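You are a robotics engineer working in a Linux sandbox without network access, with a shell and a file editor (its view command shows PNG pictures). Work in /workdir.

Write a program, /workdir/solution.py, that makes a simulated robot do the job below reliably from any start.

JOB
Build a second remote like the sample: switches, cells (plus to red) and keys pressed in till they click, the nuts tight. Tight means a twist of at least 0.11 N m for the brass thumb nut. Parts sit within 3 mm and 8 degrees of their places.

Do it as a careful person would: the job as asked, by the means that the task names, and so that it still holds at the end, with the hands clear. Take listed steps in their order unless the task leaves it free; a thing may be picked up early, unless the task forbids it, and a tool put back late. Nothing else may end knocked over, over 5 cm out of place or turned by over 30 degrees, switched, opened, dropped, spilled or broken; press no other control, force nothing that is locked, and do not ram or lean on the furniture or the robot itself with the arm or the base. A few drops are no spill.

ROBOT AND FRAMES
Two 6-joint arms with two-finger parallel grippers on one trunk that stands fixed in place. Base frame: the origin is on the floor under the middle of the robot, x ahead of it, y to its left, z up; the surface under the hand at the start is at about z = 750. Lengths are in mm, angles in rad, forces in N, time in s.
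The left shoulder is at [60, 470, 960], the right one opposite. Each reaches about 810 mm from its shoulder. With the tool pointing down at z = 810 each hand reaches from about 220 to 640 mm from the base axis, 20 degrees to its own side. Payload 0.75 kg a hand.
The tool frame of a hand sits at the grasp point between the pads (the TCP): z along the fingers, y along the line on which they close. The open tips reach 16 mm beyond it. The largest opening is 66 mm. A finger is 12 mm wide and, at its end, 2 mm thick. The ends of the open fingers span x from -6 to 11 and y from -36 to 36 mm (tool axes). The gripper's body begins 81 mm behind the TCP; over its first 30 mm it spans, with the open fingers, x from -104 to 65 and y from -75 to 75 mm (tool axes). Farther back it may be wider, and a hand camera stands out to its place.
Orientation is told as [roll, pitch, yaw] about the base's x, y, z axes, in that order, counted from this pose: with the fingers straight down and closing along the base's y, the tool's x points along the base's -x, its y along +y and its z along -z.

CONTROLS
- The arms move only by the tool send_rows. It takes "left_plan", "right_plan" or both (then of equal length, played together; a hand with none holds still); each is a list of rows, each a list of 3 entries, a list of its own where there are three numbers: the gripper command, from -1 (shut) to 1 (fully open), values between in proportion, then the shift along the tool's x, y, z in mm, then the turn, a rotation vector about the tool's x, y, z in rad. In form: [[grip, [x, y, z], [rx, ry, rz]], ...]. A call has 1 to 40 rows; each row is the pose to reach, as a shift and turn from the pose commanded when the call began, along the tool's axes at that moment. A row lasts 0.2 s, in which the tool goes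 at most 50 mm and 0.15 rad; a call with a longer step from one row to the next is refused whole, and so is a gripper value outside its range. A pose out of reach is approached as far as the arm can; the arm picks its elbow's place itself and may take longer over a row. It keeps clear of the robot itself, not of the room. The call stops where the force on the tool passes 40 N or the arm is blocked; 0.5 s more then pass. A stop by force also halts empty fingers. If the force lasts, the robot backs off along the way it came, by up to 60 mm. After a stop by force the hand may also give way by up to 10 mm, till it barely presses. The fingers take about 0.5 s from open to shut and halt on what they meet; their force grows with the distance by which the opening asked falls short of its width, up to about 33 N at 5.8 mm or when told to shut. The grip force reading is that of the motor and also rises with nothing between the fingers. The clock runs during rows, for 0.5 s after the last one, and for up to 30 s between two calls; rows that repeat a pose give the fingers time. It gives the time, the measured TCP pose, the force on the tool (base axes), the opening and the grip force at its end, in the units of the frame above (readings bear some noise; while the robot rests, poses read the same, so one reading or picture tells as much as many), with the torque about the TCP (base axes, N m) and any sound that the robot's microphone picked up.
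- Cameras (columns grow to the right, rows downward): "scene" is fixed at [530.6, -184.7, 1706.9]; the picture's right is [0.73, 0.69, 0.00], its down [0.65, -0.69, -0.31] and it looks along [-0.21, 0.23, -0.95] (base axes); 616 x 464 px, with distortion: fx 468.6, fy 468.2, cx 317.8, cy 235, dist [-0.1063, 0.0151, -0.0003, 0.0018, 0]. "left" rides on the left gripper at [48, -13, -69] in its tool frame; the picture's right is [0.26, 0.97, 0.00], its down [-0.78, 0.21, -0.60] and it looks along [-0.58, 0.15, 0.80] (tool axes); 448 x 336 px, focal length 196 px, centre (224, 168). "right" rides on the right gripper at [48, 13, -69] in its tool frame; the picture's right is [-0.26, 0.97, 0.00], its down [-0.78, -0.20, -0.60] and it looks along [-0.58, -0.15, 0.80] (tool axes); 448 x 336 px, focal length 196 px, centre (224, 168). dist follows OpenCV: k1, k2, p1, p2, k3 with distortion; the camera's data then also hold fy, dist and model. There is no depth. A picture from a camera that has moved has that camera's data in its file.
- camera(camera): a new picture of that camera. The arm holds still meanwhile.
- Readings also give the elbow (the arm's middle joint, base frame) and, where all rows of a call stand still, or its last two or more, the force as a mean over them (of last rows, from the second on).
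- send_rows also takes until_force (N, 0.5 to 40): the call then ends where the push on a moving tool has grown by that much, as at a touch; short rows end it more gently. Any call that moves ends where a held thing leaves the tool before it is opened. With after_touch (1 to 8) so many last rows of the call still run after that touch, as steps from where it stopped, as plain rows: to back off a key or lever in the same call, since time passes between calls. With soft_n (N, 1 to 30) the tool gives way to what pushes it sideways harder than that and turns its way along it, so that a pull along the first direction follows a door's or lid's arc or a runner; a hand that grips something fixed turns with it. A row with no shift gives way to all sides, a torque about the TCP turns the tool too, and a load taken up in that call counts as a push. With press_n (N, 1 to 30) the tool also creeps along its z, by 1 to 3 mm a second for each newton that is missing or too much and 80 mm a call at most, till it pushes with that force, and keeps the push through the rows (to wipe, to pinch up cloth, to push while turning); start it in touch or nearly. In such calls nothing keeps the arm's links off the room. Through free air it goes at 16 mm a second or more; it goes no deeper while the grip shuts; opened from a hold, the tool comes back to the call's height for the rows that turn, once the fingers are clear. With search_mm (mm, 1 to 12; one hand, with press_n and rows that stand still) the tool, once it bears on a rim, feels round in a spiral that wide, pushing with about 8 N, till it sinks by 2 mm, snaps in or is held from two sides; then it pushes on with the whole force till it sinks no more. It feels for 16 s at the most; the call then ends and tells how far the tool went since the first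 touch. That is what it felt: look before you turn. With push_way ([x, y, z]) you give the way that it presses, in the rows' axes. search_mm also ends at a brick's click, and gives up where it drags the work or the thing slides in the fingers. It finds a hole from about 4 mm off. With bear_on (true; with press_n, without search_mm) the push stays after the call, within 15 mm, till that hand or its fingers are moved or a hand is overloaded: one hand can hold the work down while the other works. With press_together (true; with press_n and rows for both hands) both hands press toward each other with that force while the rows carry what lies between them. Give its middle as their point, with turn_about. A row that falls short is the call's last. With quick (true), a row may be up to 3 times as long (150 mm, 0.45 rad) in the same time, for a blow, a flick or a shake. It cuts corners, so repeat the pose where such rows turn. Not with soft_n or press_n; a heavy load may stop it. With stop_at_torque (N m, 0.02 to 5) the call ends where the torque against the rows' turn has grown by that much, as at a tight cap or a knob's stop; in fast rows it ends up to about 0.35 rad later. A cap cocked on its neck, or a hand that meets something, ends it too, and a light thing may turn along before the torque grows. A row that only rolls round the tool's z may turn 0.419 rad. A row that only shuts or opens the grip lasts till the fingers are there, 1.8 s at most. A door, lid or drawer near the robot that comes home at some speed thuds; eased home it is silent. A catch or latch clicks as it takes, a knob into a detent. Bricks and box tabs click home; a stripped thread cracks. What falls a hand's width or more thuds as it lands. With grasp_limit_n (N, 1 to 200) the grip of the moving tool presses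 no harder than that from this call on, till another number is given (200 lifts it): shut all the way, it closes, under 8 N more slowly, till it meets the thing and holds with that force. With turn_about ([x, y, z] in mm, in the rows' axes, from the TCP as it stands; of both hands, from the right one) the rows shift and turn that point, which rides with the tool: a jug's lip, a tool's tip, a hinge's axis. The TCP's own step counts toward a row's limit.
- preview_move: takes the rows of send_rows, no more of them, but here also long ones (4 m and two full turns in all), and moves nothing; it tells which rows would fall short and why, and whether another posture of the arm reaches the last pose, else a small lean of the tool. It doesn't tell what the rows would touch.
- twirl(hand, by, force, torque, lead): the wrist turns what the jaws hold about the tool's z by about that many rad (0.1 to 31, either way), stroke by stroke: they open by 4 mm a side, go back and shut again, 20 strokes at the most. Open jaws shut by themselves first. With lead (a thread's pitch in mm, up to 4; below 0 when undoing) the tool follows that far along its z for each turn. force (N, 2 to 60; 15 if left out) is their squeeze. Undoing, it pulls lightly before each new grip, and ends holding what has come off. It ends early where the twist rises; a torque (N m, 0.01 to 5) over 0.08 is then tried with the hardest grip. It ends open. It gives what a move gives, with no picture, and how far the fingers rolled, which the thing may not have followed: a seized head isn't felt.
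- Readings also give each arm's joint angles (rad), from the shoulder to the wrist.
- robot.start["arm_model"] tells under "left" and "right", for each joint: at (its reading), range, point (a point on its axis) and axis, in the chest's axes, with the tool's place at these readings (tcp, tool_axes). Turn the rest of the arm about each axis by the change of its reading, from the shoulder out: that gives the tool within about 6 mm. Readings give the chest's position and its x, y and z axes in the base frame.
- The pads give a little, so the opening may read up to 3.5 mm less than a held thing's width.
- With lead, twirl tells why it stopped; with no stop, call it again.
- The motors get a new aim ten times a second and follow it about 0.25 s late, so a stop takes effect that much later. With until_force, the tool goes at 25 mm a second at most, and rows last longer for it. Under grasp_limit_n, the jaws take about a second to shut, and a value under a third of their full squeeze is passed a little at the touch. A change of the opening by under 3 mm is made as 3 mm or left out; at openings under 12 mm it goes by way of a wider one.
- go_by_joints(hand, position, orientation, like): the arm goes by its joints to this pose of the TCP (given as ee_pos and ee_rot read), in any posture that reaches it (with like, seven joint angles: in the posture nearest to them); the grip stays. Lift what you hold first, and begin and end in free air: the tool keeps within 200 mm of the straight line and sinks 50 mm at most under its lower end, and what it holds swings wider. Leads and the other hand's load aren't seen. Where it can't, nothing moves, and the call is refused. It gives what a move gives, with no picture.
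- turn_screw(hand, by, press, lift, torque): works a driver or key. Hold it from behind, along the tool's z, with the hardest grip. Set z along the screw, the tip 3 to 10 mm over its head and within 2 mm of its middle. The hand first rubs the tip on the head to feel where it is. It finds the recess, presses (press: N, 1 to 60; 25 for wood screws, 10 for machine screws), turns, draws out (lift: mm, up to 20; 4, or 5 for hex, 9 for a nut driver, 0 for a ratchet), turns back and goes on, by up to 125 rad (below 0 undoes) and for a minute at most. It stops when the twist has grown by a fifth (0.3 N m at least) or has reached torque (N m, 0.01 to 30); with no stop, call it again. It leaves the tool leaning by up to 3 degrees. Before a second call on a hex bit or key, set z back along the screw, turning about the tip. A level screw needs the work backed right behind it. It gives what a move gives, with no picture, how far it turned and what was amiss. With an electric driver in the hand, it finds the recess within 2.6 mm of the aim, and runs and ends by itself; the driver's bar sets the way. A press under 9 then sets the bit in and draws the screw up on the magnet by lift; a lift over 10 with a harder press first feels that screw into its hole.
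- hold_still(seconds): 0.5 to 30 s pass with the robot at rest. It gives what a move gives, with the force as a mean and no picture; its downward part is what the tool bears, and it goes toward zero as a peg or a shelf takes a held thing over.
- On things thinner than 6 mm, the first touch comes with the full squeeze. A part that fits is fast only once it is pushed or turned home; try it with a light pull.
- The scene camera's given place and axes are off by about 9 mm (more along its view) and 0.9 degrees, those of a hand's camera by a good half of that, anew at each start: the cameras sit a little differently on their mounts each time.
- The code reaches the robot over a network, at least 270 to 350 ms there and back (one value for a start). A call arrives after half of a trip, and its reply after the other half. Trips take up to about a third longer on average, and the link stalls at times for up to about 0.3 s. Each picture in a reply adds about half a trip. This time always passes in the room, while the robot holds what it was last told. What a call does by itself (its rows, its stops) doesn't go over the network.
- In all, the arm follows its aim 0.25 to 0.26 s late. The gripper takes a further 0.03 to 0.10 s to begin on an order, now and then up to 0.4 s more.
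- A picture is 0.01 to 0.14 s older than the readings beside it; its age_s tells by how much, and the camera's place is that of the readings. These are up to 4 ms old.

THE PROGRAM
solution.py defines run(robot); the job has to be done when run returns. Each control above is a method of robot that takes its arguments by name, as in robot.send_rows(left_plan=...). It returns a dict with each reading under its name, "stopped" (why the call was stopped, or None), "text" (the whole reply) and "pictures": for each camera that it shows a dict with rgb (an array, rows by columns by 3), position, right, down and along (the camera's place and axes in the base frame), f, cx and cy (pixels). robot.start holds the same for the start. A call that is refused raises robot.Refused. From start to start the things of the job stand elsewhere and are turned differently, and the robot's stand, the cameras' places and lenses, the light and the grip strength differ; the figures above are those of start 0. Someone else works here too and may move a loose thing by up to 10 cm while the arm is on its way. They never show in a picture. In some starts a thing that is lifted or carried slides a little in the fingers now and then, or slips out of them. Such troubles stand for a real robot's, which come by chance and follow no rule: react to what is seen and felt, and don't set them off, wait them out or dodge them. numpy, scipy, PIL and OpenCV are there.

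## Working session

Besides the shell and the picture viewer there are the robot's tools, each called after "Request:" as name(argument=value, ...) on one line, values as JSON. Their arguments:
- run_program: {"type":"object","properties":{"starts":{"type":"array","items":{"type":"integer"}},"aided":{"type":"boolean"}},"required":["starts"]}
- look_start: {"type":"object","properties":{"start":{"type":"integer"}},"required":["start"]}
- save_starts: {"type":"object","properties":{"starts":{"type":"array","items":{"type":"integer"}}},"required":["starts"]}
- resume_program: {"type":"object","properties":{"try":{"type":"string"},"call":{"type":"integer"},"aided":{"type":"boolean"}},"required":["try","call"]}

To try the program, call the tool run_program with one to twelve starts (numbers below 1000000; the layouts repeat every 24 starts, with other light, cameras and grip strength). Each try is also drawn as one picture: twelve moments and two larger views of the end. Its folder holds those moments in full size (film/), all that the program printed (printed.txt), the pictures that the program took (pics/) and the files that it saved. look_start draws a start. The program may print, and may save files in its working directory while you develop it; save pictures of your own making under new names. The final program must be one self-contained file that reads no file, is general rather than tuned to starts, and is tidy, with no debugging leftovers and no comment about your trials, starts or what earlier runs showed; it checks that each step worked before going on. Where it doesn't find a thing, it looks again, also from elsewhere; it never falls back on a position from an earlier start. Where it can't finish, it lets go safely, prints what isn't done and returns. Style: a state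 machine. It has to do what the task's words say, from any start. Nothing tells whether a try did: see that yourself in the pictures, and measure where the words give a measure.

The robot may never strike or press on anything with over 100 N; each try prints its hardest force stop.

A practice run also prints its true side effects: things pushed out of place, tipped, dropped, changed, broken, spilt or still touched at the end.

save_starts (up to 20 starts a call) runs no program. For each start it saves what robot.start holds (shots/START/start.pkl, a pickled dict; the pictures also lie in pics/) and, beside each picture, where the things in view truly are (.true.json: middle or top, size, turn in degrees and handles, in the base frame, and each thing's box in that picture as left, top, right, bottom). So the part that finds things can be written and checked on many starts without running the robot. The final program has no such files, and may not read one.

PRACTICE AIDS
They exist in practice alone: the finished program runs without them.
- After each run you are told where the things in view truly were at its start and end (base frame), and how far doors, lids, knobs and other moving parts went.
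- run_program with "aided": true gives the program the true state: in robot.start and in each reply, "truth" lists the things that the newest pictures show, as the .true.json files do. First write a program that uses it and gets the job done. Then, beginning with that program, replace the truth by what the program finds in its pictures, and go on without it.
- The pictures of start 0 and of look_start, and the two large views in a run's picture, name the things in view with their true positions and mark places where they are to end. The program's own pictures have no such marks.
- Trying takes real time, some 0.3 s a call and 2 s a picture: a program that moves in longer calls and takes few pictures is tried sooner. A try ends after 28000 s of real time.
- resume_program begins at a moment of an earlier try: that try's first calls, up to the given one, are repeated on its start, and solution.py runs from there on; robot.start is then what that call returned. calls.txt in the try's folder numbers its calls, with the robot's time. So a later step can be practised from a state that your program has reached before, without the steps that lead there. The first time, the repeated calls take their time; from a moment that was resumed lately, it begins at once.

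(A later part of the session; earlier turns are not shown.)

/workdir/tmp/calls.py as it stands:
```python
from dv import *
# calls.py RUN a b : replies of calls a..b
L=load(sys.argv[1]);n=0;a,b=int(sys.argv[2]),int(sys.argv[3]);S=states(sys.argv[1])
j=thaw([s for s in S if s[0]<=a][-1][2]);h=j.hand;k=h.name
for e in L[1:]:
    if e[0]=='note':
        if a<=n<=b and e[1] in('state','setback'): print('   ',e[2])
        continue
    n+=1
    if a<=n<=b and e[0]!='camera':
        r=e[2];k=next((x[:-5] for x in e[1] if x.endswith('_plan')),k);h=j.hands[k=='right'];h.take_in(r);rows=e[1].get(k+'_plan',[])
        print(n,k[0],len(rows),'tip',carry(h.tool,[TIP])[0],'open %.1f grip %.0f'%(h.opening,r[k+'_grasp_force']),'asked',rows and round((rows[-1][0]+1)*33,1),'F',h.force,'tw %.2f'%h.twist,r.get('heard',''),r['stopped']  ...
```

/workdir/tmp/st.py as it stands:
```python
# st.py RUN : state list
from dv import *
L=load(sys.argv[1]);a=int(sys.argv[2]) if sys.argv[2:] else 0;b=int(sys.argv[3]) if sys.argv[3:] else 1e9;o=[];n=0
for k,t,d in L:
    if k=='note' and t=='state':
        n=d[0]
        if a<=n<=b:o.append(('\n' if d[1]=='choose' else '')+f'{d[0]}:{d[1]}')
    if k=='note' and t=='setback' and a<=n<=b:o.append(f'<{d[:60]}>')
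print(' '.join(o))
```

```bash
cd /workdir && python3 tmp/st.py 029_start1027 520 760; python3 tmp/calls.py 029_start1027 565 700; python3 tmp/st.py 029_start1026 520 660; python3 tmp/calls.py 029_start1026 545 625
```

```text
520:confirm 520:poke 529:record 
529:choose 529:inspect 536:take 543:put_down 551:inspect 556:take 566:bring 569:aim 571:tilt_in 577:release 580:confirm 580:poke <poke: the cell does not click in> 593:recover 595:inspect 604:take 610:bring 612:aim 614:tilt_in 619:release 622:confirm 622:poke <poke: the cell does not click in> 632:recover 634:inspect 643:take 650:bring 652:aim 654:tilt_in 661:release 664:confirm 664:poke <poke: the cell does not click in> 675:recover 677:inspect 686:take 692:bring 694:aim 696:tilt_in 702:release 705:confirm 705:poke 715:record 
715:choose 716:inspect 720:take 729:bring 731:aim 734:insert 738:aim 744:insert 748:aim 751:insert 753:release 756:confirm 756:check_plate 760:record 
760:choose 760:inspect
565 l 3 tip [ -67.32 -133.5     6.43] open 12.6 grip 25 asked 0.0 F [-1.93  4.58 -0.04] tw -0.04  
566 l 7 tip [ -67.55 -134.17   27.03] open 12.6 grip 25 asked 0.0 F [ 1.4 -4.5 -0.7] tw 0.03  
    (566, 'bring')
567 l 40 tip [-32.06  35.37  55.93] open 12.6 grip 25 asked 0.0 F [ 3.9 -6.2 -1.8] tw 0.02  
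568 l 5 tip [-31.85  45.94  56.07] open 12.6 grip 25 asked 0.0 F [-1.4  1.2 -0.8] tw -0.02  
    (569, 'aim')
570 l 7 tip [-30.24  42.2   35.33] open 12.6 grip 25 asked 0.0 F [ 0.8 -0.3 -1.1] tw -0.05  
    (571, 'tilt_in')
572 l 4 tip [-30.64  39.24  31.84] open 12.6 grip 25 asked 0.0 F [ 1.1 -2.5 -1.5] tw -0.03  
573 l 4 tip [-31.26  40.67  32.15] open 12.6 grip 25 asked 0.0 F [ 2.  -3.   0.1] tw 0.01  
574 l 6 tip [-32.5   41.26  29.29] open 12.6 grip 25 asked 0.0 F [-1.9  1.9 -1.2] tw -0.01  
575 l 4 tip [-31.98  40.88  29.57] open 12.6 grip 25 asked 0.0 F [-1.9  3.6 -0.3] tw 0.01  
576 l 4 tip [-31.01  39.82  28.24] open 12.6 grip 25 asked 0.0 F [-0.7 -0.4 -0.7] tw -0.02  
577 l 16 tip [-30.67  50.88  23.64] open 12.6 grip 25 asked 0.0 F [-4.16  5.03  4.26] tw 0.06  
    (577, 'release')
578 l 1 tip [-30.7   51.3   23.76] open 12.6 grip 25 asked 0.0 F [-0.7  0.3 -1.5] tw -0.02  
579 l 2 tip [-29.65  50.62  23.72] open 18.5 grip 0 asked 18.5 F [ 0.17 -0.87 -0.65] tw -0.02  
580 l 8 tip [-28.58  51.18  46.55] open 18.5 grip 0 asked 18.5 F [ 1.  -1.8 -0.7] tw 0.02  
    (580, 'confirm')
    (580, 'poke')
582 l 21 tip [-30.93  49.65  39.12] open 12.6 grip 0 asked 13.0 F [-2.5  2.8 -0.1] tw 0.03  
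584 l 6 tip [-31.19  49.55  31.92] open 12.9 grip 1 asked 13.0 F [ 0.5 -0.8  2.2] tw -0.01  
585 l 4 tip [-31.5   49.68  31.91] open 12.6 grip 0 asked 13.0 F [-0.9 -0.4  1.4] tw 0.01  
586 l 4 tip [-31.35  49.02  31.7 ] open 12.6 grip 0 asked 13.0 F [ 1.1 -2.5  1.5] tw 0.00  
587 l 4 tip [-31.55  49.13  31.7 ] open 12.6 grip 0 asked 13.0 F [-0.3  0.   1.4] tw 0.00  
588 l 6 tip [-30.83  47.92  30.96] open 12.9 grip 1 asked 13.0 F [ 1.18 -1.13 18.59] tw -0.01  
589 l 2 tip [-31.04  48.26  30.96] open 12.6 grip 0 asked 13.0 F [ 2.9 -3.1 15.5] tw 0.08  
590 l 2 tip [-31.3   48.84  30.94] open 11.9 grip 0 asked 13.0 F [ 2.5 -4.  17.8] tw 0.03  
591 l 2 tip [-31.43  49.07  30.93] open 11.9 grip 0 asked 13.0 F [ 6.8 -8.8 24.7] tw 0.04  
592 l 1 tip [-31.4   48.98  31.31] open 12.2 grip 0 asked 13.0 F [ 2.  -2.8  4.7] tw 0.02  
593 l 8 tip [-31.33  49.1   51.59] open 12.6 grip 0 asked 13.0 F [ 3.4 -3.6 -0.4] tw 0.01  
    poke: the cell does not click in
    (593, 'recover')
594 l 1 tip [-31.53  49.31  51.29] open 12.6 grip 0 asked 13.0 F [-0.4  0.9  0. ] tw 0.01  
595 l 8 tip [-32.14  50.15  71.27] open 12.6 grip 0 asked 13.0 F [ 3.1 -3.5 -0.5] tw -0.00  
    (595, 'inspect')
596 l 15 tip [-31.31  48.97  64.45] open 66.1 grip 0 asked 66.0 F [-1.3  2.4 -1.6] tw 0.02  
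598 l 8 tip [-30.32  49.44  64.05] open 66.1 grip 0 asked 66.0 F [-1.2  1.9 -1. ] tw -0.01  
600 l 40 tip [-31.38  26.28  61.67] open 66.1 grip 0 asked 66.0 F [ 3.7 -5.7 -1.6] tw -0.02  
601 l 4 tip [-30.9   25.94  44.2 ] open 66.1 grip 0 asked 66.0 F [ 0.7 -2.4 -0.4] tw -0.02  
603 l 14 tip [-40.83  39.16  44.65] open 66.1 grip 0 asked 66.0 F [-0.7  1.6  0.2] tw -0.01  
    (604, 'take')
605 l 17 tip [-33.8   52.46  37.96] open 19.2 grip 0 asked 19.0 F [ 0.1  1.2 -0.4] tw -0.02  
607 l 5 tip [-32.01  52.37  26.99] open 19.2 grip 0 asked 19.0 F [-0.7 -0.1 -0.6] tw 0.02  
608 l 6 tip [-32.    52.14  21.04] open 19.2 grip 0 asked 19.0 F [-0.2  0.3 -0.1] tw -0.04  
609 l 3 tip [-32.1   52.11  21.03] open 12.6 grip 25 asked 0.0 F [ 1.67 -3.28  1.58] tw -0.02  
610 l 7 tip [-33.57  54.4   39.56] open 12.6 grip 25 asked 0.0 F [ 0.6 -0.8 -0.8] tw 0.01  
    (610, 'bring')
611 l 8 tip [-33.67  49.9   58.97] open 12.6 grip 25 asked 0.0 F [ 1.7 -2.2  0.3] tw 0.04  
    (612, 'aim')
613 l 8 tip [-33.44  52.85  35.41] open 12.6 grip 25 asked 0.0 F [-0.2  1.1 -1.4] tw 0.00  
    (614, 'tilt_in')
615 l 4 tip [-32.85  48.96  32.94] open 12.6 grip 25 asked 0.0 F [ 3.3 -3.7 -1. ] tw 0.00  
616 l 4 tip [-33.44  51.5   32.51] open 12.6 grip 25 asked 0.0 F [-1.2  0.8 -0.7] tw -0.01  
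617 l 6 tip [-33.58  51.16  27.91] open 12.6 grip 25 asked 0.0 F [-0.5  0.3 -1.1] tw -0.03  
618 l 16 tip [-32.65  59.86  24.65] open 12.6 grip 25 asked 0.0 F [-3.32  2.1   4.62] tw 0.02  
619 l 5 tip [-32.17  59.1   23.52] open 12.6 grip 24 asked 0.0 F [-0.33 -0.51  4.84] tw 0.03  
    (619, 'release')
620 l 1 tip [-32.16  59.2   23.42] open 12.6 grip 25 asked 0.0 F [ 0.4 -1.5  0. ] tw -0.02  
621 l 2 tip [-32.16  59.2   23.52] open 18.5 grip 0 asked 18.5 F [ 0.31 -0.6  -0.58] tw 0.01  
622 l 8 tip [-31.67  59.11  47.08] open 18.5 grip 0 asked 18.5 F [ 2.3 -2.5 -1.3] tw 0.03  
    (622, 'confirm')
    (622, 'poke')
624 l 21 tip [-31.84  59.07  39.42] open 12.6 grip 0 asked 13.0 F [-0.3 -0.2 -0.7] tw 0.02  
626 l 6 tip [-32.74  57.44  32.13] open 12.6 grip 0 asked 13.0 F [ 0.2 -1.   2.3] tw -0.01  
627 l 6 tip [-32.2   55.94  30.98] open 12.9 grip 0 asked 13.0 F [-0.28  0.7  12.69] tw 0.02  
628 l 2 tip [-32.43  55.93  30.91] open 12.9 grip 1 asked 13.0 F [ 2.8 -2.9 15.2] tw 0.00  
629 l 2 tip [-32.59  56.22  30.79] open 12.2 grip 0 asked 13.0 F [ 2.7 -5.4 19.6] tw -0.00  
630 l 2 tip [-32.66  56.43  30.77] open 12.2 grip 0 asked 13.0 F [ 3.9 -6.3 24.4] tw 0.02  
631 l 1 tip [-32.66  56.38  31.18] open 12.6 grip 0 asked 13.0 F [ 0.7 -1.3  4. ] tw -0.00  
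632 l 8 tip [-32.63  55.61  54.23] open 12.6 grip 0 asked 13.0 F [ 1.6 -3.  -0.9] tw 0.01  
    poke: the cell does not click in
    (632, 'recover')
633 l 1 tip [-32.63  55.71  54.23] open 12.6 grip 0 asked 13.0 F [-0.9  0.5 -0.4] tw 0.01  
634 l 8 tip [-32.3   55.92  75.68] open 12.6 grip 0 asked 13.0 F [ 2.7 -2.8 -0.7] tw -0.00  
    (634, 'inspect')
635 l 16 tip [-32.45  57.51  65.3 ] open 66.1 grip 0 asked 66.0 F [-0.6  3.7 -1. ] tw -0.00  
637 l 8 tip [-31.26  56.87  64.78] open 66.1 grip 0 asked 66.0 F [ 1.1 -2.2  0.4] tw 0.01  
639 l 40 tip [-31.71  33.56  61.72] open 66.1 grip 0 asked 66.0 F [ 3.6 -5.2 -2. ] tw -0.00  
640 l 5 tip [-31.8   34.47  42.56] open 66.1 grip 0 asked 66.0 F [-1.7  1.1  0. ] tw -0.01  
642 l 16 tip [-46.06  49.12  40.89] open 66.1 grip 0 asked 66.0 F [ 0.4 -0.2 -1. ] tw 0.08  
    (643, 'take')
644 l 19 tip [-34.75  60.16  40.09] open 18.9 grip 0 asked 19.0 F [-1.4  2.4 -0.8] tw 0.00  
646 l 5 tip [-32.94  59.66  28.42] open 18.9 grip 0 asked 19.0 F [-2.3  3.2 -0.9] tw 0.02  
647 l 6 tip [-32.3   58.31  21.7 ] open 18.9 grip 0 asked 19.0 F [-2.2  3.  -0.4] tw 0.00  
648 l 4 tip [-32.74  59.05  19.65] open 18.9 grip 0 asked 19.0 F [-1.2  2.8 -0.5] tw 0.01  
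649 l 3 tip [-32.73  58.84  19.84] open 12.6 grip 25 asked 0.0 F [-0.71  1.66 -0.02] tw -0.02  
650 l 7 tip [-32.76  59.29  39.32] open 12.6 grip 24 asked 0.0 F [ 0.8 -1.1 -1.8] tw -0.01  
    (650, 'bring')
651 l 8 tip [-32.75  57.75  57.7 ] open 12.6 grip 25 asked 0.0 F [-1.2  0.  -1.3] tw -0.02  
    (652, 'aim')
653 l 8 tip [-32.74  57.55  34.23] open 12.6 grip 25 asked 0.0 F [ 0.5  0.1 -0.8] tw -0.00  
    (654, 'tilt_in')
655 l 4 tip [-32.67  54.09  31.47] open 12.6 grip 25 asked 0.0 F [ 1.5 -3.8 -1.1] tw 0.01  
656 l 4 tip [-33.08  56.06  30.31] open 12.6 grip 26 asked 0.0 F [ 1.3 -1.1 -0.7] tw 0.02  
657 l 6 tip [-32.16  55.02  26.89] open 12.6 grip 25 asked 0.0 F [ 0.6 -0.5 -1. ] tw 0.06  
658 l 4 tip [-33.76  56.93  26.96] open 12.6 grip 25 asked 0.0 F [-1.   2.4 -0.3] tw -0.02  
659 l 4 tip [-34.03  55.59  26.42] open 12.6 grip 25 asked 0.0 F [-1.4  2.4 -0.7] tw 0.01  
660 l 16 tip [-31.86  63.4   23.61] open 12.6 grip 25 asked 0.0 F [-2.47  2.28  4.16] tw 0.00  
661 l 5 tip [-31.1   62.38  22.16] open 12.6 grip 25 asked 0.0 F [ 0.22 -0.44  5.2 ] tw 0.02  
    (661, 'release')
662 l 1 tip [-31.09  62.38  22.06] open 12.6 grip 26 asked 0.0 F [-0.4  0.7 -1.1] tw -0.03  
663 l 2 tip [-31.43  62.46  22.27] open 18.5 grip 0 asked 18.5 F [-0.96  1.04 -0.96] tw 0.01  
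664 l 8 tip [-30.79  61.99  45.  ] open 18.5 grip 0 asked 18.5 F [ 0.2 -0.4 -1. ] tw -0.02  
    (664, 'confirm')
    (664, 'poke')
666 l 20 tip [-32.28  60.94  39.05] open 12.6 grip 0 asked 13.0 F [ 0.2  0.9 -0.3] tw 0.02  
668 l 6 tip [-31.28  59.75  32.  ] open 12.6 grip 0 asked 13.0 F [ 1.  -1.7  1.4] tw -0.03  
669 l 4 tip [-32.61  60.75  31.77] open 12.6 grip 0 asked 13.0 F [-0.4  0.   1.9] tw -0.02  
670 l 6 tip [-31.76  59.51  30.91] open 13.3 grip 2 asked 13.0 F [-1.71  1.71 16.68] tw 0.02  
671 l 2 tip [-31.94  59.84  30.99] open 12.2 grip 0 asked 13.0 F [ 1.2 -1.  13.6] tw -0.01  
672 l 2 tip [-32.01  60.04  30.87] open 12.2 grip 0 asked 13.0 F [ 3.4 -5.4 18.8] tw 0.03  
673 l 2 tip [-32.21  60.52  30.68] open 12.2 grip 0 asked 13.0 F [ 4.4 -5.3 24.5] tw 0.02  
674 l 1 tip [-32.17  60.33  31.06] open 12.6 grip 0 asked 13.0 F [-2.   1.2  5.6] tw -0.01  
675 l 8 tip [-32.04  61.73  53.59] open 12.6 grip 0 asked 13.0 F [ 1.4 -0.8 -0.5] tw 0.07  
    poke: the cell does not click in
    (675, 'recover')
676 l 1 tip [-32.38  61.85  53.7 ] open 12.6 grip 0 asked 13.0 F [ 0.2  0.2 -0.4] tw -0.01  
677 l 8 tip [-32.22  61.71  74.65] open 12.6 grip 0 asked 13.0 F [ 2.2 -1.7 -0.2] tw 0.02  
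    (677, 'inspect')
678 l 16 tip [-31.53  60.12  64.02] open 66.1 grip 0 asked 66.0 F [ 0.9 -0.1 -0.7] tw -0.03  
680 l 8 tip [-30.81  59.75  64.77] open 66.1 grip 0 asked 66.0 F [-1.1  0.9 -0.1] tw 0.02  
682 l 40 tip [-29.43  38.67  59.94] open 66.1 grip 0 asked 66.0 F [ 3.6 -4.7 -1.4] tw 0.00  
683 l 4 tip [-30.29  38.18  41.27] open 66.1 grip 0 asked 66.0 F [ 0.5 -0.6 -0.2] tw -0.06  
685 l 14 tip [-41.49  50.02  43.89] open 66.1 grip 0 asked 66.0 F [-3.8  2.1 -0.2] tw 0.02  
    (686, 'take')
687 l 17 tip [-32.45  62.51  38.88] open 18.9 grip 0 asked 19.0 F [ 1.1 -0.4 -1.2] tw 0.01  
689 l 5 tip [-32.78  63.25  27.95] open 18.9 grip 0 asked 19.0 F [-1.5  2.4 -0.1] tw 0.00  
690 l 6 tip [-32.04  62.18  20.27] open 18.9 grip 0 asked 19.0 F [-1.2  1.  -0.1] tw 0.04  
691 l 3 tip [-31.94  62.08  20.37] open 12.6 grip 25 asked 0.0 F [-1.18  1.67  0.  ] tw -0.01  
692 l 7 tip [-31.31  61.63  39.82] open 12.6 grip 25 asked 0.0 F [ 3.2 -4.7 -1.4] tw -0.01  
    (692, 'bring')
693 l 8 tip [-32.58  61.56  57.24] open 12.6 grip 25 asked 0.0 F [-1.6  1.3 -1.9] tw 0.02  
    (694, 'aim')
695 l 7 tip [-31.84  61.6   35.36] open 12.6 grip 25 asked 0.0 F [-0.6  2.  -0.8] tw -0.01  
    (696, 'tilt_in')
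697 l 4 tip [-31.85  58.04  32.38] open 12.6 grip 26 asked 0.0 F [-0.6  0.  -0.8] tw -0.04  
698 l 4 tip [-33.98  60.02  31.14] open 12.6 grip 25 asked 0.0 F [-2.1  1.7 -0.3] tw -0.01  
699 l 4 tip [-31.54  58.3   32.18] open 12.6 grip 26 asked 0.0 F [ 0.7 -0.4 -0.8] tw 0.02  
700 l 4 tip [-33.43  60.15  31.25] open 12.6 grip 25 asked 0.0 F [-2.3  2.4 -1.1] tw -0.04  
524:take 531:put_down 538:inspect 543:take 553:bring 555:aim 557:tilt_in 565:release 568:confirm 568:poke <poke: the cell does not click in> 578:recover 580:inspect 584:take 591:bring 593:aim 595:tilt_in 599:release 602:confirm 602:poke 611:record 
611:choose 612:inspect 617:take 624:put_down 631:inspect 636:take 646:bring 648:aim 650:tilt_in 655:release 658:confirm 658:poke
545 l 20 tip [-80.29 -59.02  24.6 ] open 19.1 grip 0 asked 19.0 F [ 1.  -1.1 -0.8] tw -0.01  
547 l 5 tip [-81.52 -58.84  10.55] open 19.1 grip 0 asked 19.0 F [-1.3  1.7 -0.5] tw 0.04  
548 l 4 tip [-80.92 -59.85  11.75] open 19.1 grip 0 asked 19.0 F [ 2.4 -1.9 -0.9] tw -0.02  
549 l 6 tip [-83.03 -57.43   1.61] open 19.1 grip 0 asked 19.0 F [-2.5  3.4 -1.3] tw -0.01  
550 l 4 tip [-81.03 -60.58   5.83] open 19.1 grip 0 asked 19.0 F [-0.7  0.3 -1.3] tw 0.00  
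551 l 4 tip [-81.1  -60.2    4.73] open 19.1 grip 0 asked 19.0 F [ 0.1 -1.1 -2.3] tw 0.01  
552 l 3 tip [-81.2  -60.08   5.03] open 12.6 grip 29 asked 0.0 F [ 0.27 -0.17 -0.02] tw -0.01  
553 l 7 tip [-82.29 -61.    27.11] open 12.6 grip 29 asked 0.0 F [-1.9  1.5 -1.3] tw -0.04  
    (553, 'bring')
554 l 28 tip [-29.35 -35.74  60.36] open 12.6 grip 30 asked 0.0 F [ 0.1 -0.6 -1.1] tw 0.01  
    (555, 'aim')
556 l 8 tip [-27.98 -34.61  36.63] open 12.6 grip 29 asked 0.0 F [-1.5  2.6 -1.1] tw -0.00  
    (557, 'tilt_in')
558 l 4 tip [-25.94 -39.32  34.47] open 12.6 grip 29 asked 0.0 F [ 3.3 -3.6 -1. ] tw -0.04  
559 l 4 tip [-28.92 -37.22  30.48] open 12.6 grip 29 asked 0.0 F [-1.3  1.  -1.7] tw -0.02  
560 l 4 tip [-28.73 -37.61  31.37] open 12.6 grip 29 asked 0.0 F [-2.5  3.8 -1.7] tw 0.01  
561 l 6 tip [-28.85 -37.85  26.29] open 12.6 grip 29 asked 0.0 F [-0.8  1.7 -0.8] tw -0.04  
562 l 4 tip [-29.06 -38.72  25.34] open 12.6 grip 29 asked 0.0 F [ 2.9 -2.7 -1. ] tw -0.04  
563 l 4 tip [-28.64 -39.01  26.44] open 12.6 grip 29 asked 0.0 F [ 1.2 -1.6 -0.5] tw -0.01  
564 l 16 tip [-27.24 -30.11  24.74] open 12.6 grip 29 asked 0.0 F [-4.35  4.82  5.23] tw 0.04  
565 l 5 tip [-26.17 -31.56  23.42] open 12.6 grip 29 asked 0.0 F [-0.15  0.31  5.7 ] tw 0.01  
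    (565, 'release')
566 l 1 tip [-26.49 -31.33  23.31] open 12.6 grip 28 asked 0.0 F [-2.2  2.5 -1.8] tw -0.05  
567 l 2 tip [-25.65 -32.5   23.62] open 18.5 grip 0 asked 18.5 F [-0.47  0.4  -0.82] tw -0.03  
568 l 8 tip [-25.35 -33.12  48.59] open 18.5 grip 0 asked 18.5 F [-3.2  4.4 -0.3] tw 0.01  
    (568, 'confirm')
    (568, 'poke')
570 l 20 tip [-26.25 -32.91  38.36] open 12.6 grip 0 asked 13.0 F [-0.6  0.7 -0.4] tw -0.01  
572 l 6 tip [-27.23 -32.99  31.74] open 12.4 grip 0 asked 13.0 F [-1.3  1.4 -0.4] tw 0.01  
573 l 6 tip [-26.91 -33.6   30.92] open 13.0 grip 1 asked 13.0 F [ 0.17 -0.09 14.52] tw 0.01  
574 l 2 tip [-26.91 -33.5   30.92] open 12.8 grip 0 asked 13.0 F [ 2.3 -1.  14.4] tw 0.00  
575 l 2 tip [-26.91 -33.3   30.92] open 12.4 grip 0 asked 13.0 F [ 3.  -3.4 18.5] tw 0.03  
576 l 2 tip [-26.95 -33.14  30.92] open 12.2 grip 0 asked 13.0 F [ 3.  -3.2 24.5] tw -0.03  
577 l 1 tip [-27.28 -33.33  31.32] open 12.4 grip 0 asked 13.0 F [-1.8  0.5 -0.4] tw 0.03  
578 l 8 tip [-26.73 -32.51  56.12] open 12.6 grip 0 asked 13.0 F [-0.5  1.2 -1.1] tw 0.01  
    poke: the cell does not click in
    (578, 'recover')
579 l 1 tip [-26.93 -32.51  56.42] open 12.6 grip 0 asked 13.0 F [-1.3  1.6 -1.2] tw 0.02  
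580 l 8 tip [-27.05 -33.88  77.08] open 12.6 grip 0 asked 13.0 F [ 0.8 -0.3 -0.6] tw 0.02  
    (580, 'inspect')
581 l 15 tip [-31.94 -38.81  65.02] open 65.5 grip 0 asked 66.0 F [ 1.5 -1.7 -0.3] tw -0.01  
583 l 35 tip [-23.01 -24.36  68.35] open 65.5 grip 0 asked 66.0 F [-0.4 -0.8 -0.8] tw -0.00  
    (584, 'take')
585 l 12 tip [-30.69 -27.64  43.56] open 18.5 grip 0 asked 19.0 F [-3.6  3.6 -0.8] tw -0.01  
587 l 5 tip [-27.91 -29.02  31.64] open 18.5 grip 0 asked 19.0 F [ 1.   0.9 -0.9] tw -0.00  
588 l 6 tip [-29.65 -28.06  23.69] open 18.5 grip 0 asked 19.0 F [-2.4  4.   1.2] tw -0.04  
589 l 4 tip [-29.31 -29.02  23.93] open 18.5 grip 0 asked 19.0 F [-0.6  1.   0.4] tw -0.05  
590 l 3 tip [-29.87 -28.68  24.92] open 12.6 grip 29 asked 0.0 F [-3.57  5.   -0.34] tw 0.03  
591 l 7 tip [-30.34 -28.02  46.99] open 12.6 grip 29 asked 0.0 F [-2.9  3.6 -0.6] tw -0.02  
    (591, 'bring')
592 l 5 tip [-27.67 -31.49  56.88] open 12.6 grip 29 asked 0.0 F [-0.1  0.2 -1.3] tw 0.02  
    (593, 'aim')
594 l 7 tip [-28.08 -28.02  36.61] open 12.6 grip 29 asked 0.0 F [ 0.5 -0.5 -0.1] tw 0.03  
    (595, 'tilt_in')
596 l 4 tip [-29.18 -30.96  33.91] open 12.6 grip 29 asked 0.0 F [ 0.4 -0.2 -1.3] tw -0.01  
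597 l 4 tip [-29.89 -30.81  34.11] open 12.6 grip 29 asked 0.0 F [ 1.  -0.9 -1.3] tw -0.04  
598 l 6 tip [-30.51 -31.44  28.67] open 12.6 grip 29 asked 0.0 F [ 1.5 -0.9 -0.9] tw 0.01  
599 l 16 tip [-30.01 -20.25  24.08] open 12.6 grip 29 asked 0.0 F [-5.27  5.41  1.18] tw 0.02  
    (599, 'release')
600 l 1 tip [-30.11 -20.25  24.18] open 12.6 grip 29 asked 0.0 F [ 0.3  0.3 -1.2] tw -0.01  
601 l 2 tip [-30.63 -19.68  24.58] open 18.5 grip 0 asked 18.5 F [-1.69  1.57 -1.17] tw -0.02  
602 l 8 tip [-29.53 -20.59  48.78] open 18.5 grip 0 asked 18.5 F [ 2.9 -4.  -0.1] tw -0.01  
    (602, 'confirm')
    (602, 'poke')
604 l 20 tip [-30.62 -24.9   39.78] open 12.6 grip 0 asked 13.0 F [0.3 0.1 0. ] tw 0.01  
606 l 6 tip [-29.82 -24.24  30.33] open 12.8 grip 0 asked 13.0 F [ 1.1 -1.1  0.7] tw 0.01  
607 l 6 tip [-29.47 -24.94  28.62] open 12.4 grip 0 asked 13.0 F [-0.37  0.59  6.38] tw -0.02  
608 l 2 tip [-29.77 -24.94  28.12] open 12.4 grip 0 asked 13.0 F [ 1.8 -2.3  5.8] tw -0.02  
609 l 2 tip [-32.69 -23.14  23.91] open 12.2 grip 0 asked 13.0 F [ 1.7 -2.9  9.6] tw -0.00 snap 
610 l 1 tip [-32.89 -23.24  23.91] open 12.4 grip 0 asked 13.0 F [ 2.6 -2.2  2. ] tw -0.04  
611 l 8 tip [-32.87 -23.14  46.1 ] open 12.6 grip 0 asked 13.0 F [ 0.3 -1.4 -0.5] tw 0.01  
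    (611, 'record')
    (611, 'choose')
612 l 18 tip [-42.   373.8  328.39] open 12.6 grip 0 asked 13.0 F [2.8 0.  2.7] tw -0.02  
    (612, 'inspect')
613 r 19 tip [  63.32 -372.19   41.88] open 65.7 grip 0 asked 66.0 F [-1.7 -0.9 -0.7] tw -0.01  
615 r 40 tip [  64.88 -356.27   43.69] open 65.7 grip 0 asked 66.0 F [-4.7 -4.   0.3] tw -0.01  
616 r 2 tip [  64.76 -356.4    44.98] open 65.7 grip 0 asked 66.0 F [-3.4 -2.5 -0.7] tw 0.02  
    (617, 'take')
618 r 40 tip [  66.59 -363.71   43.63] open 18.7 grip 0 asked 19.0 F [ 5.7  2.4 -1.1] tw -0.04  
619 r 4 tip [  65.92 -363.69   23.73] open 18.7 grip 0 asked 19.0 F [1.3 1.4 0.2] tw -0.02  
621 r 5 tip [  64.41 -364.77   11.8 ] open 18.7 grip 0 asked 19.0 F [-1.2 -0.8 -0.4] tw 0.00  
622 r 6 tip [  65.31 -365.13    6.22] open 18.7 grip 0 asked 19.0 F [ 1.7  1.2 -0.3] tw -0.03  
623 r 3 tip [  65.25 -364.89    6.23] open 12.6 grip 29 asked 0.0 F [2.1  1.24 0.04] tw -0.01  
624 r 7 tip [  64.92 -364.47   29.27] open 12.6 grip 29 asked 0.0 F [-1.  -0.9 -0.7] tw -0.03  
    (624, 'put_down')
625 r 27 tip [ -20.98 -138.35   19.19] open 12.6 grip 29 asked 0.0 F [-0.8  0.1 -1.3] tw 0.02  
```

```bash
cd /workdir && python3 tmp/sh.py 029_start1027 4 4 569 715 aim poke inspect nodraw 480 360 && sed -n 1,60p src/40_board.py
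```

```text
# ---------------------------------------------------------------------------- the board and the case

BOARD = np.array([105.5, 420.])                 # half the board's width and length
SHEET = np.array([104.2, 418.7])                # the same for the light sheet on it
TABLE = -9.                                     # the table's top
GRID_X = -83.8 + 19.72 * np.arange(10)
GRID_Y = np.array([-397.9, -378.3, -358.8, -338.7, -319.1, -298.5, -278.7, -259.1, -238.9, -219.4, -199.6,
                   -179.0, -159.4, -139.3, -119.8, -100.1, -79.4, -59.7, -40.0, -20.1, -.4, 20.3, 40.0, 59.5,
                   79.6, 99.3, 119.8, 139.8, 159.4, 179.4, 198.9, 218.6, 239.5, 259.2, 278.9, 298.6, 318.3,
                   339.3, 358.9, 378.3, 398.2])


def with_normals(*groups):
    return (np.vstack([points for points, _ in groups]),
            np.vstack([np.tile(normal, (len(points), 1)) for points, normal in groups]))


GRID_POINTS, GRID_NORMALS = with_normals((box(GRID_X, np.arange(-395, 400, 10), [0]), X),
                                         (box(np.arange(-90, 100, 10), GRID_Y, [0]), Y))
RIM_POINTS, RIM_NORMALS = with_normals(
    *[(box([side * SHEET[0]], np.linspace(-416, 416, 140), [0]), side * X) for side in (-1, 1)],
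    *[(box(np.linspace(-102, 102, 52), [side * SHEET[1]], [0]), side * Y) for side in (-1, 1)])

# The case, in its own frame: the cell holders lie on its -x side, with their red ends toward -y.
CASE_BASE = box((-55, 55), (-91.9, 91.9), (3.4, 8))
CASE_LABELS = [(box((-45, -33), (y - 2, y + 2), [23.3]), colour)
               for y, colour in [(62.6, "blue"), (5.25, "red"), (-5.25, "blue"), (-62.6, "red")]]
CASE_WALLS = [box((x - 1.85, x + 1.85), (y - 23, y + 23), (12.8, 15.4)) for x in (-48, -30) for y in (-34, 34)]
HOLDER_X, HOLDER_Y = -39., (34., -34.)
PLATE_X, POST_Y = 16., (77., -77.)
SOCKET_X, SOCKET_Y = (32.75, -.75), (51., 17., -17., -51.)
CASE_FLOOR, SOCKET_RIM, POST_TOP, STUD_TOP = 9.5, 15.4, 28.5, 44.5


def push_doubt(shift):
    return np.diag([shift, shift, shift / 100]) ** 2


class Case:
    """Where a case stands, and the covariance of its x, y and turn."""

    def __init__(self, pose):
        self.pose, self.doubt = pose, np.zeros((3, 3))
        self.lost = False                       # whether a picture has shown that it stands there no more
        self.solids = [CASE_BASE]               # its pale green pieces; the plate joins them
        self.unsettle(1)

    def unsettle(self, shift):
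        """Allows for its having been pushed about that far."""
        self.doubt = self.doubt + push_doubt(shift)

    def lies_under(self, place, margin):
        return (np.abs(carry(inverse(self.pose), [place])[0, :2]) < CASE_BASE.max(0)[:2] + margin).all()

    def swing(self, pivot, turn):
        """Allows for its having been turned about a place, by about that angle."""
        step = turn * np.r_[np.cross(Z, self.pose[:3, 3] - pivot)[:2], 1]
        self.pose, self.doubt = level_stepped(self.pose, step), self.doubt + np.outer(step, step)
```

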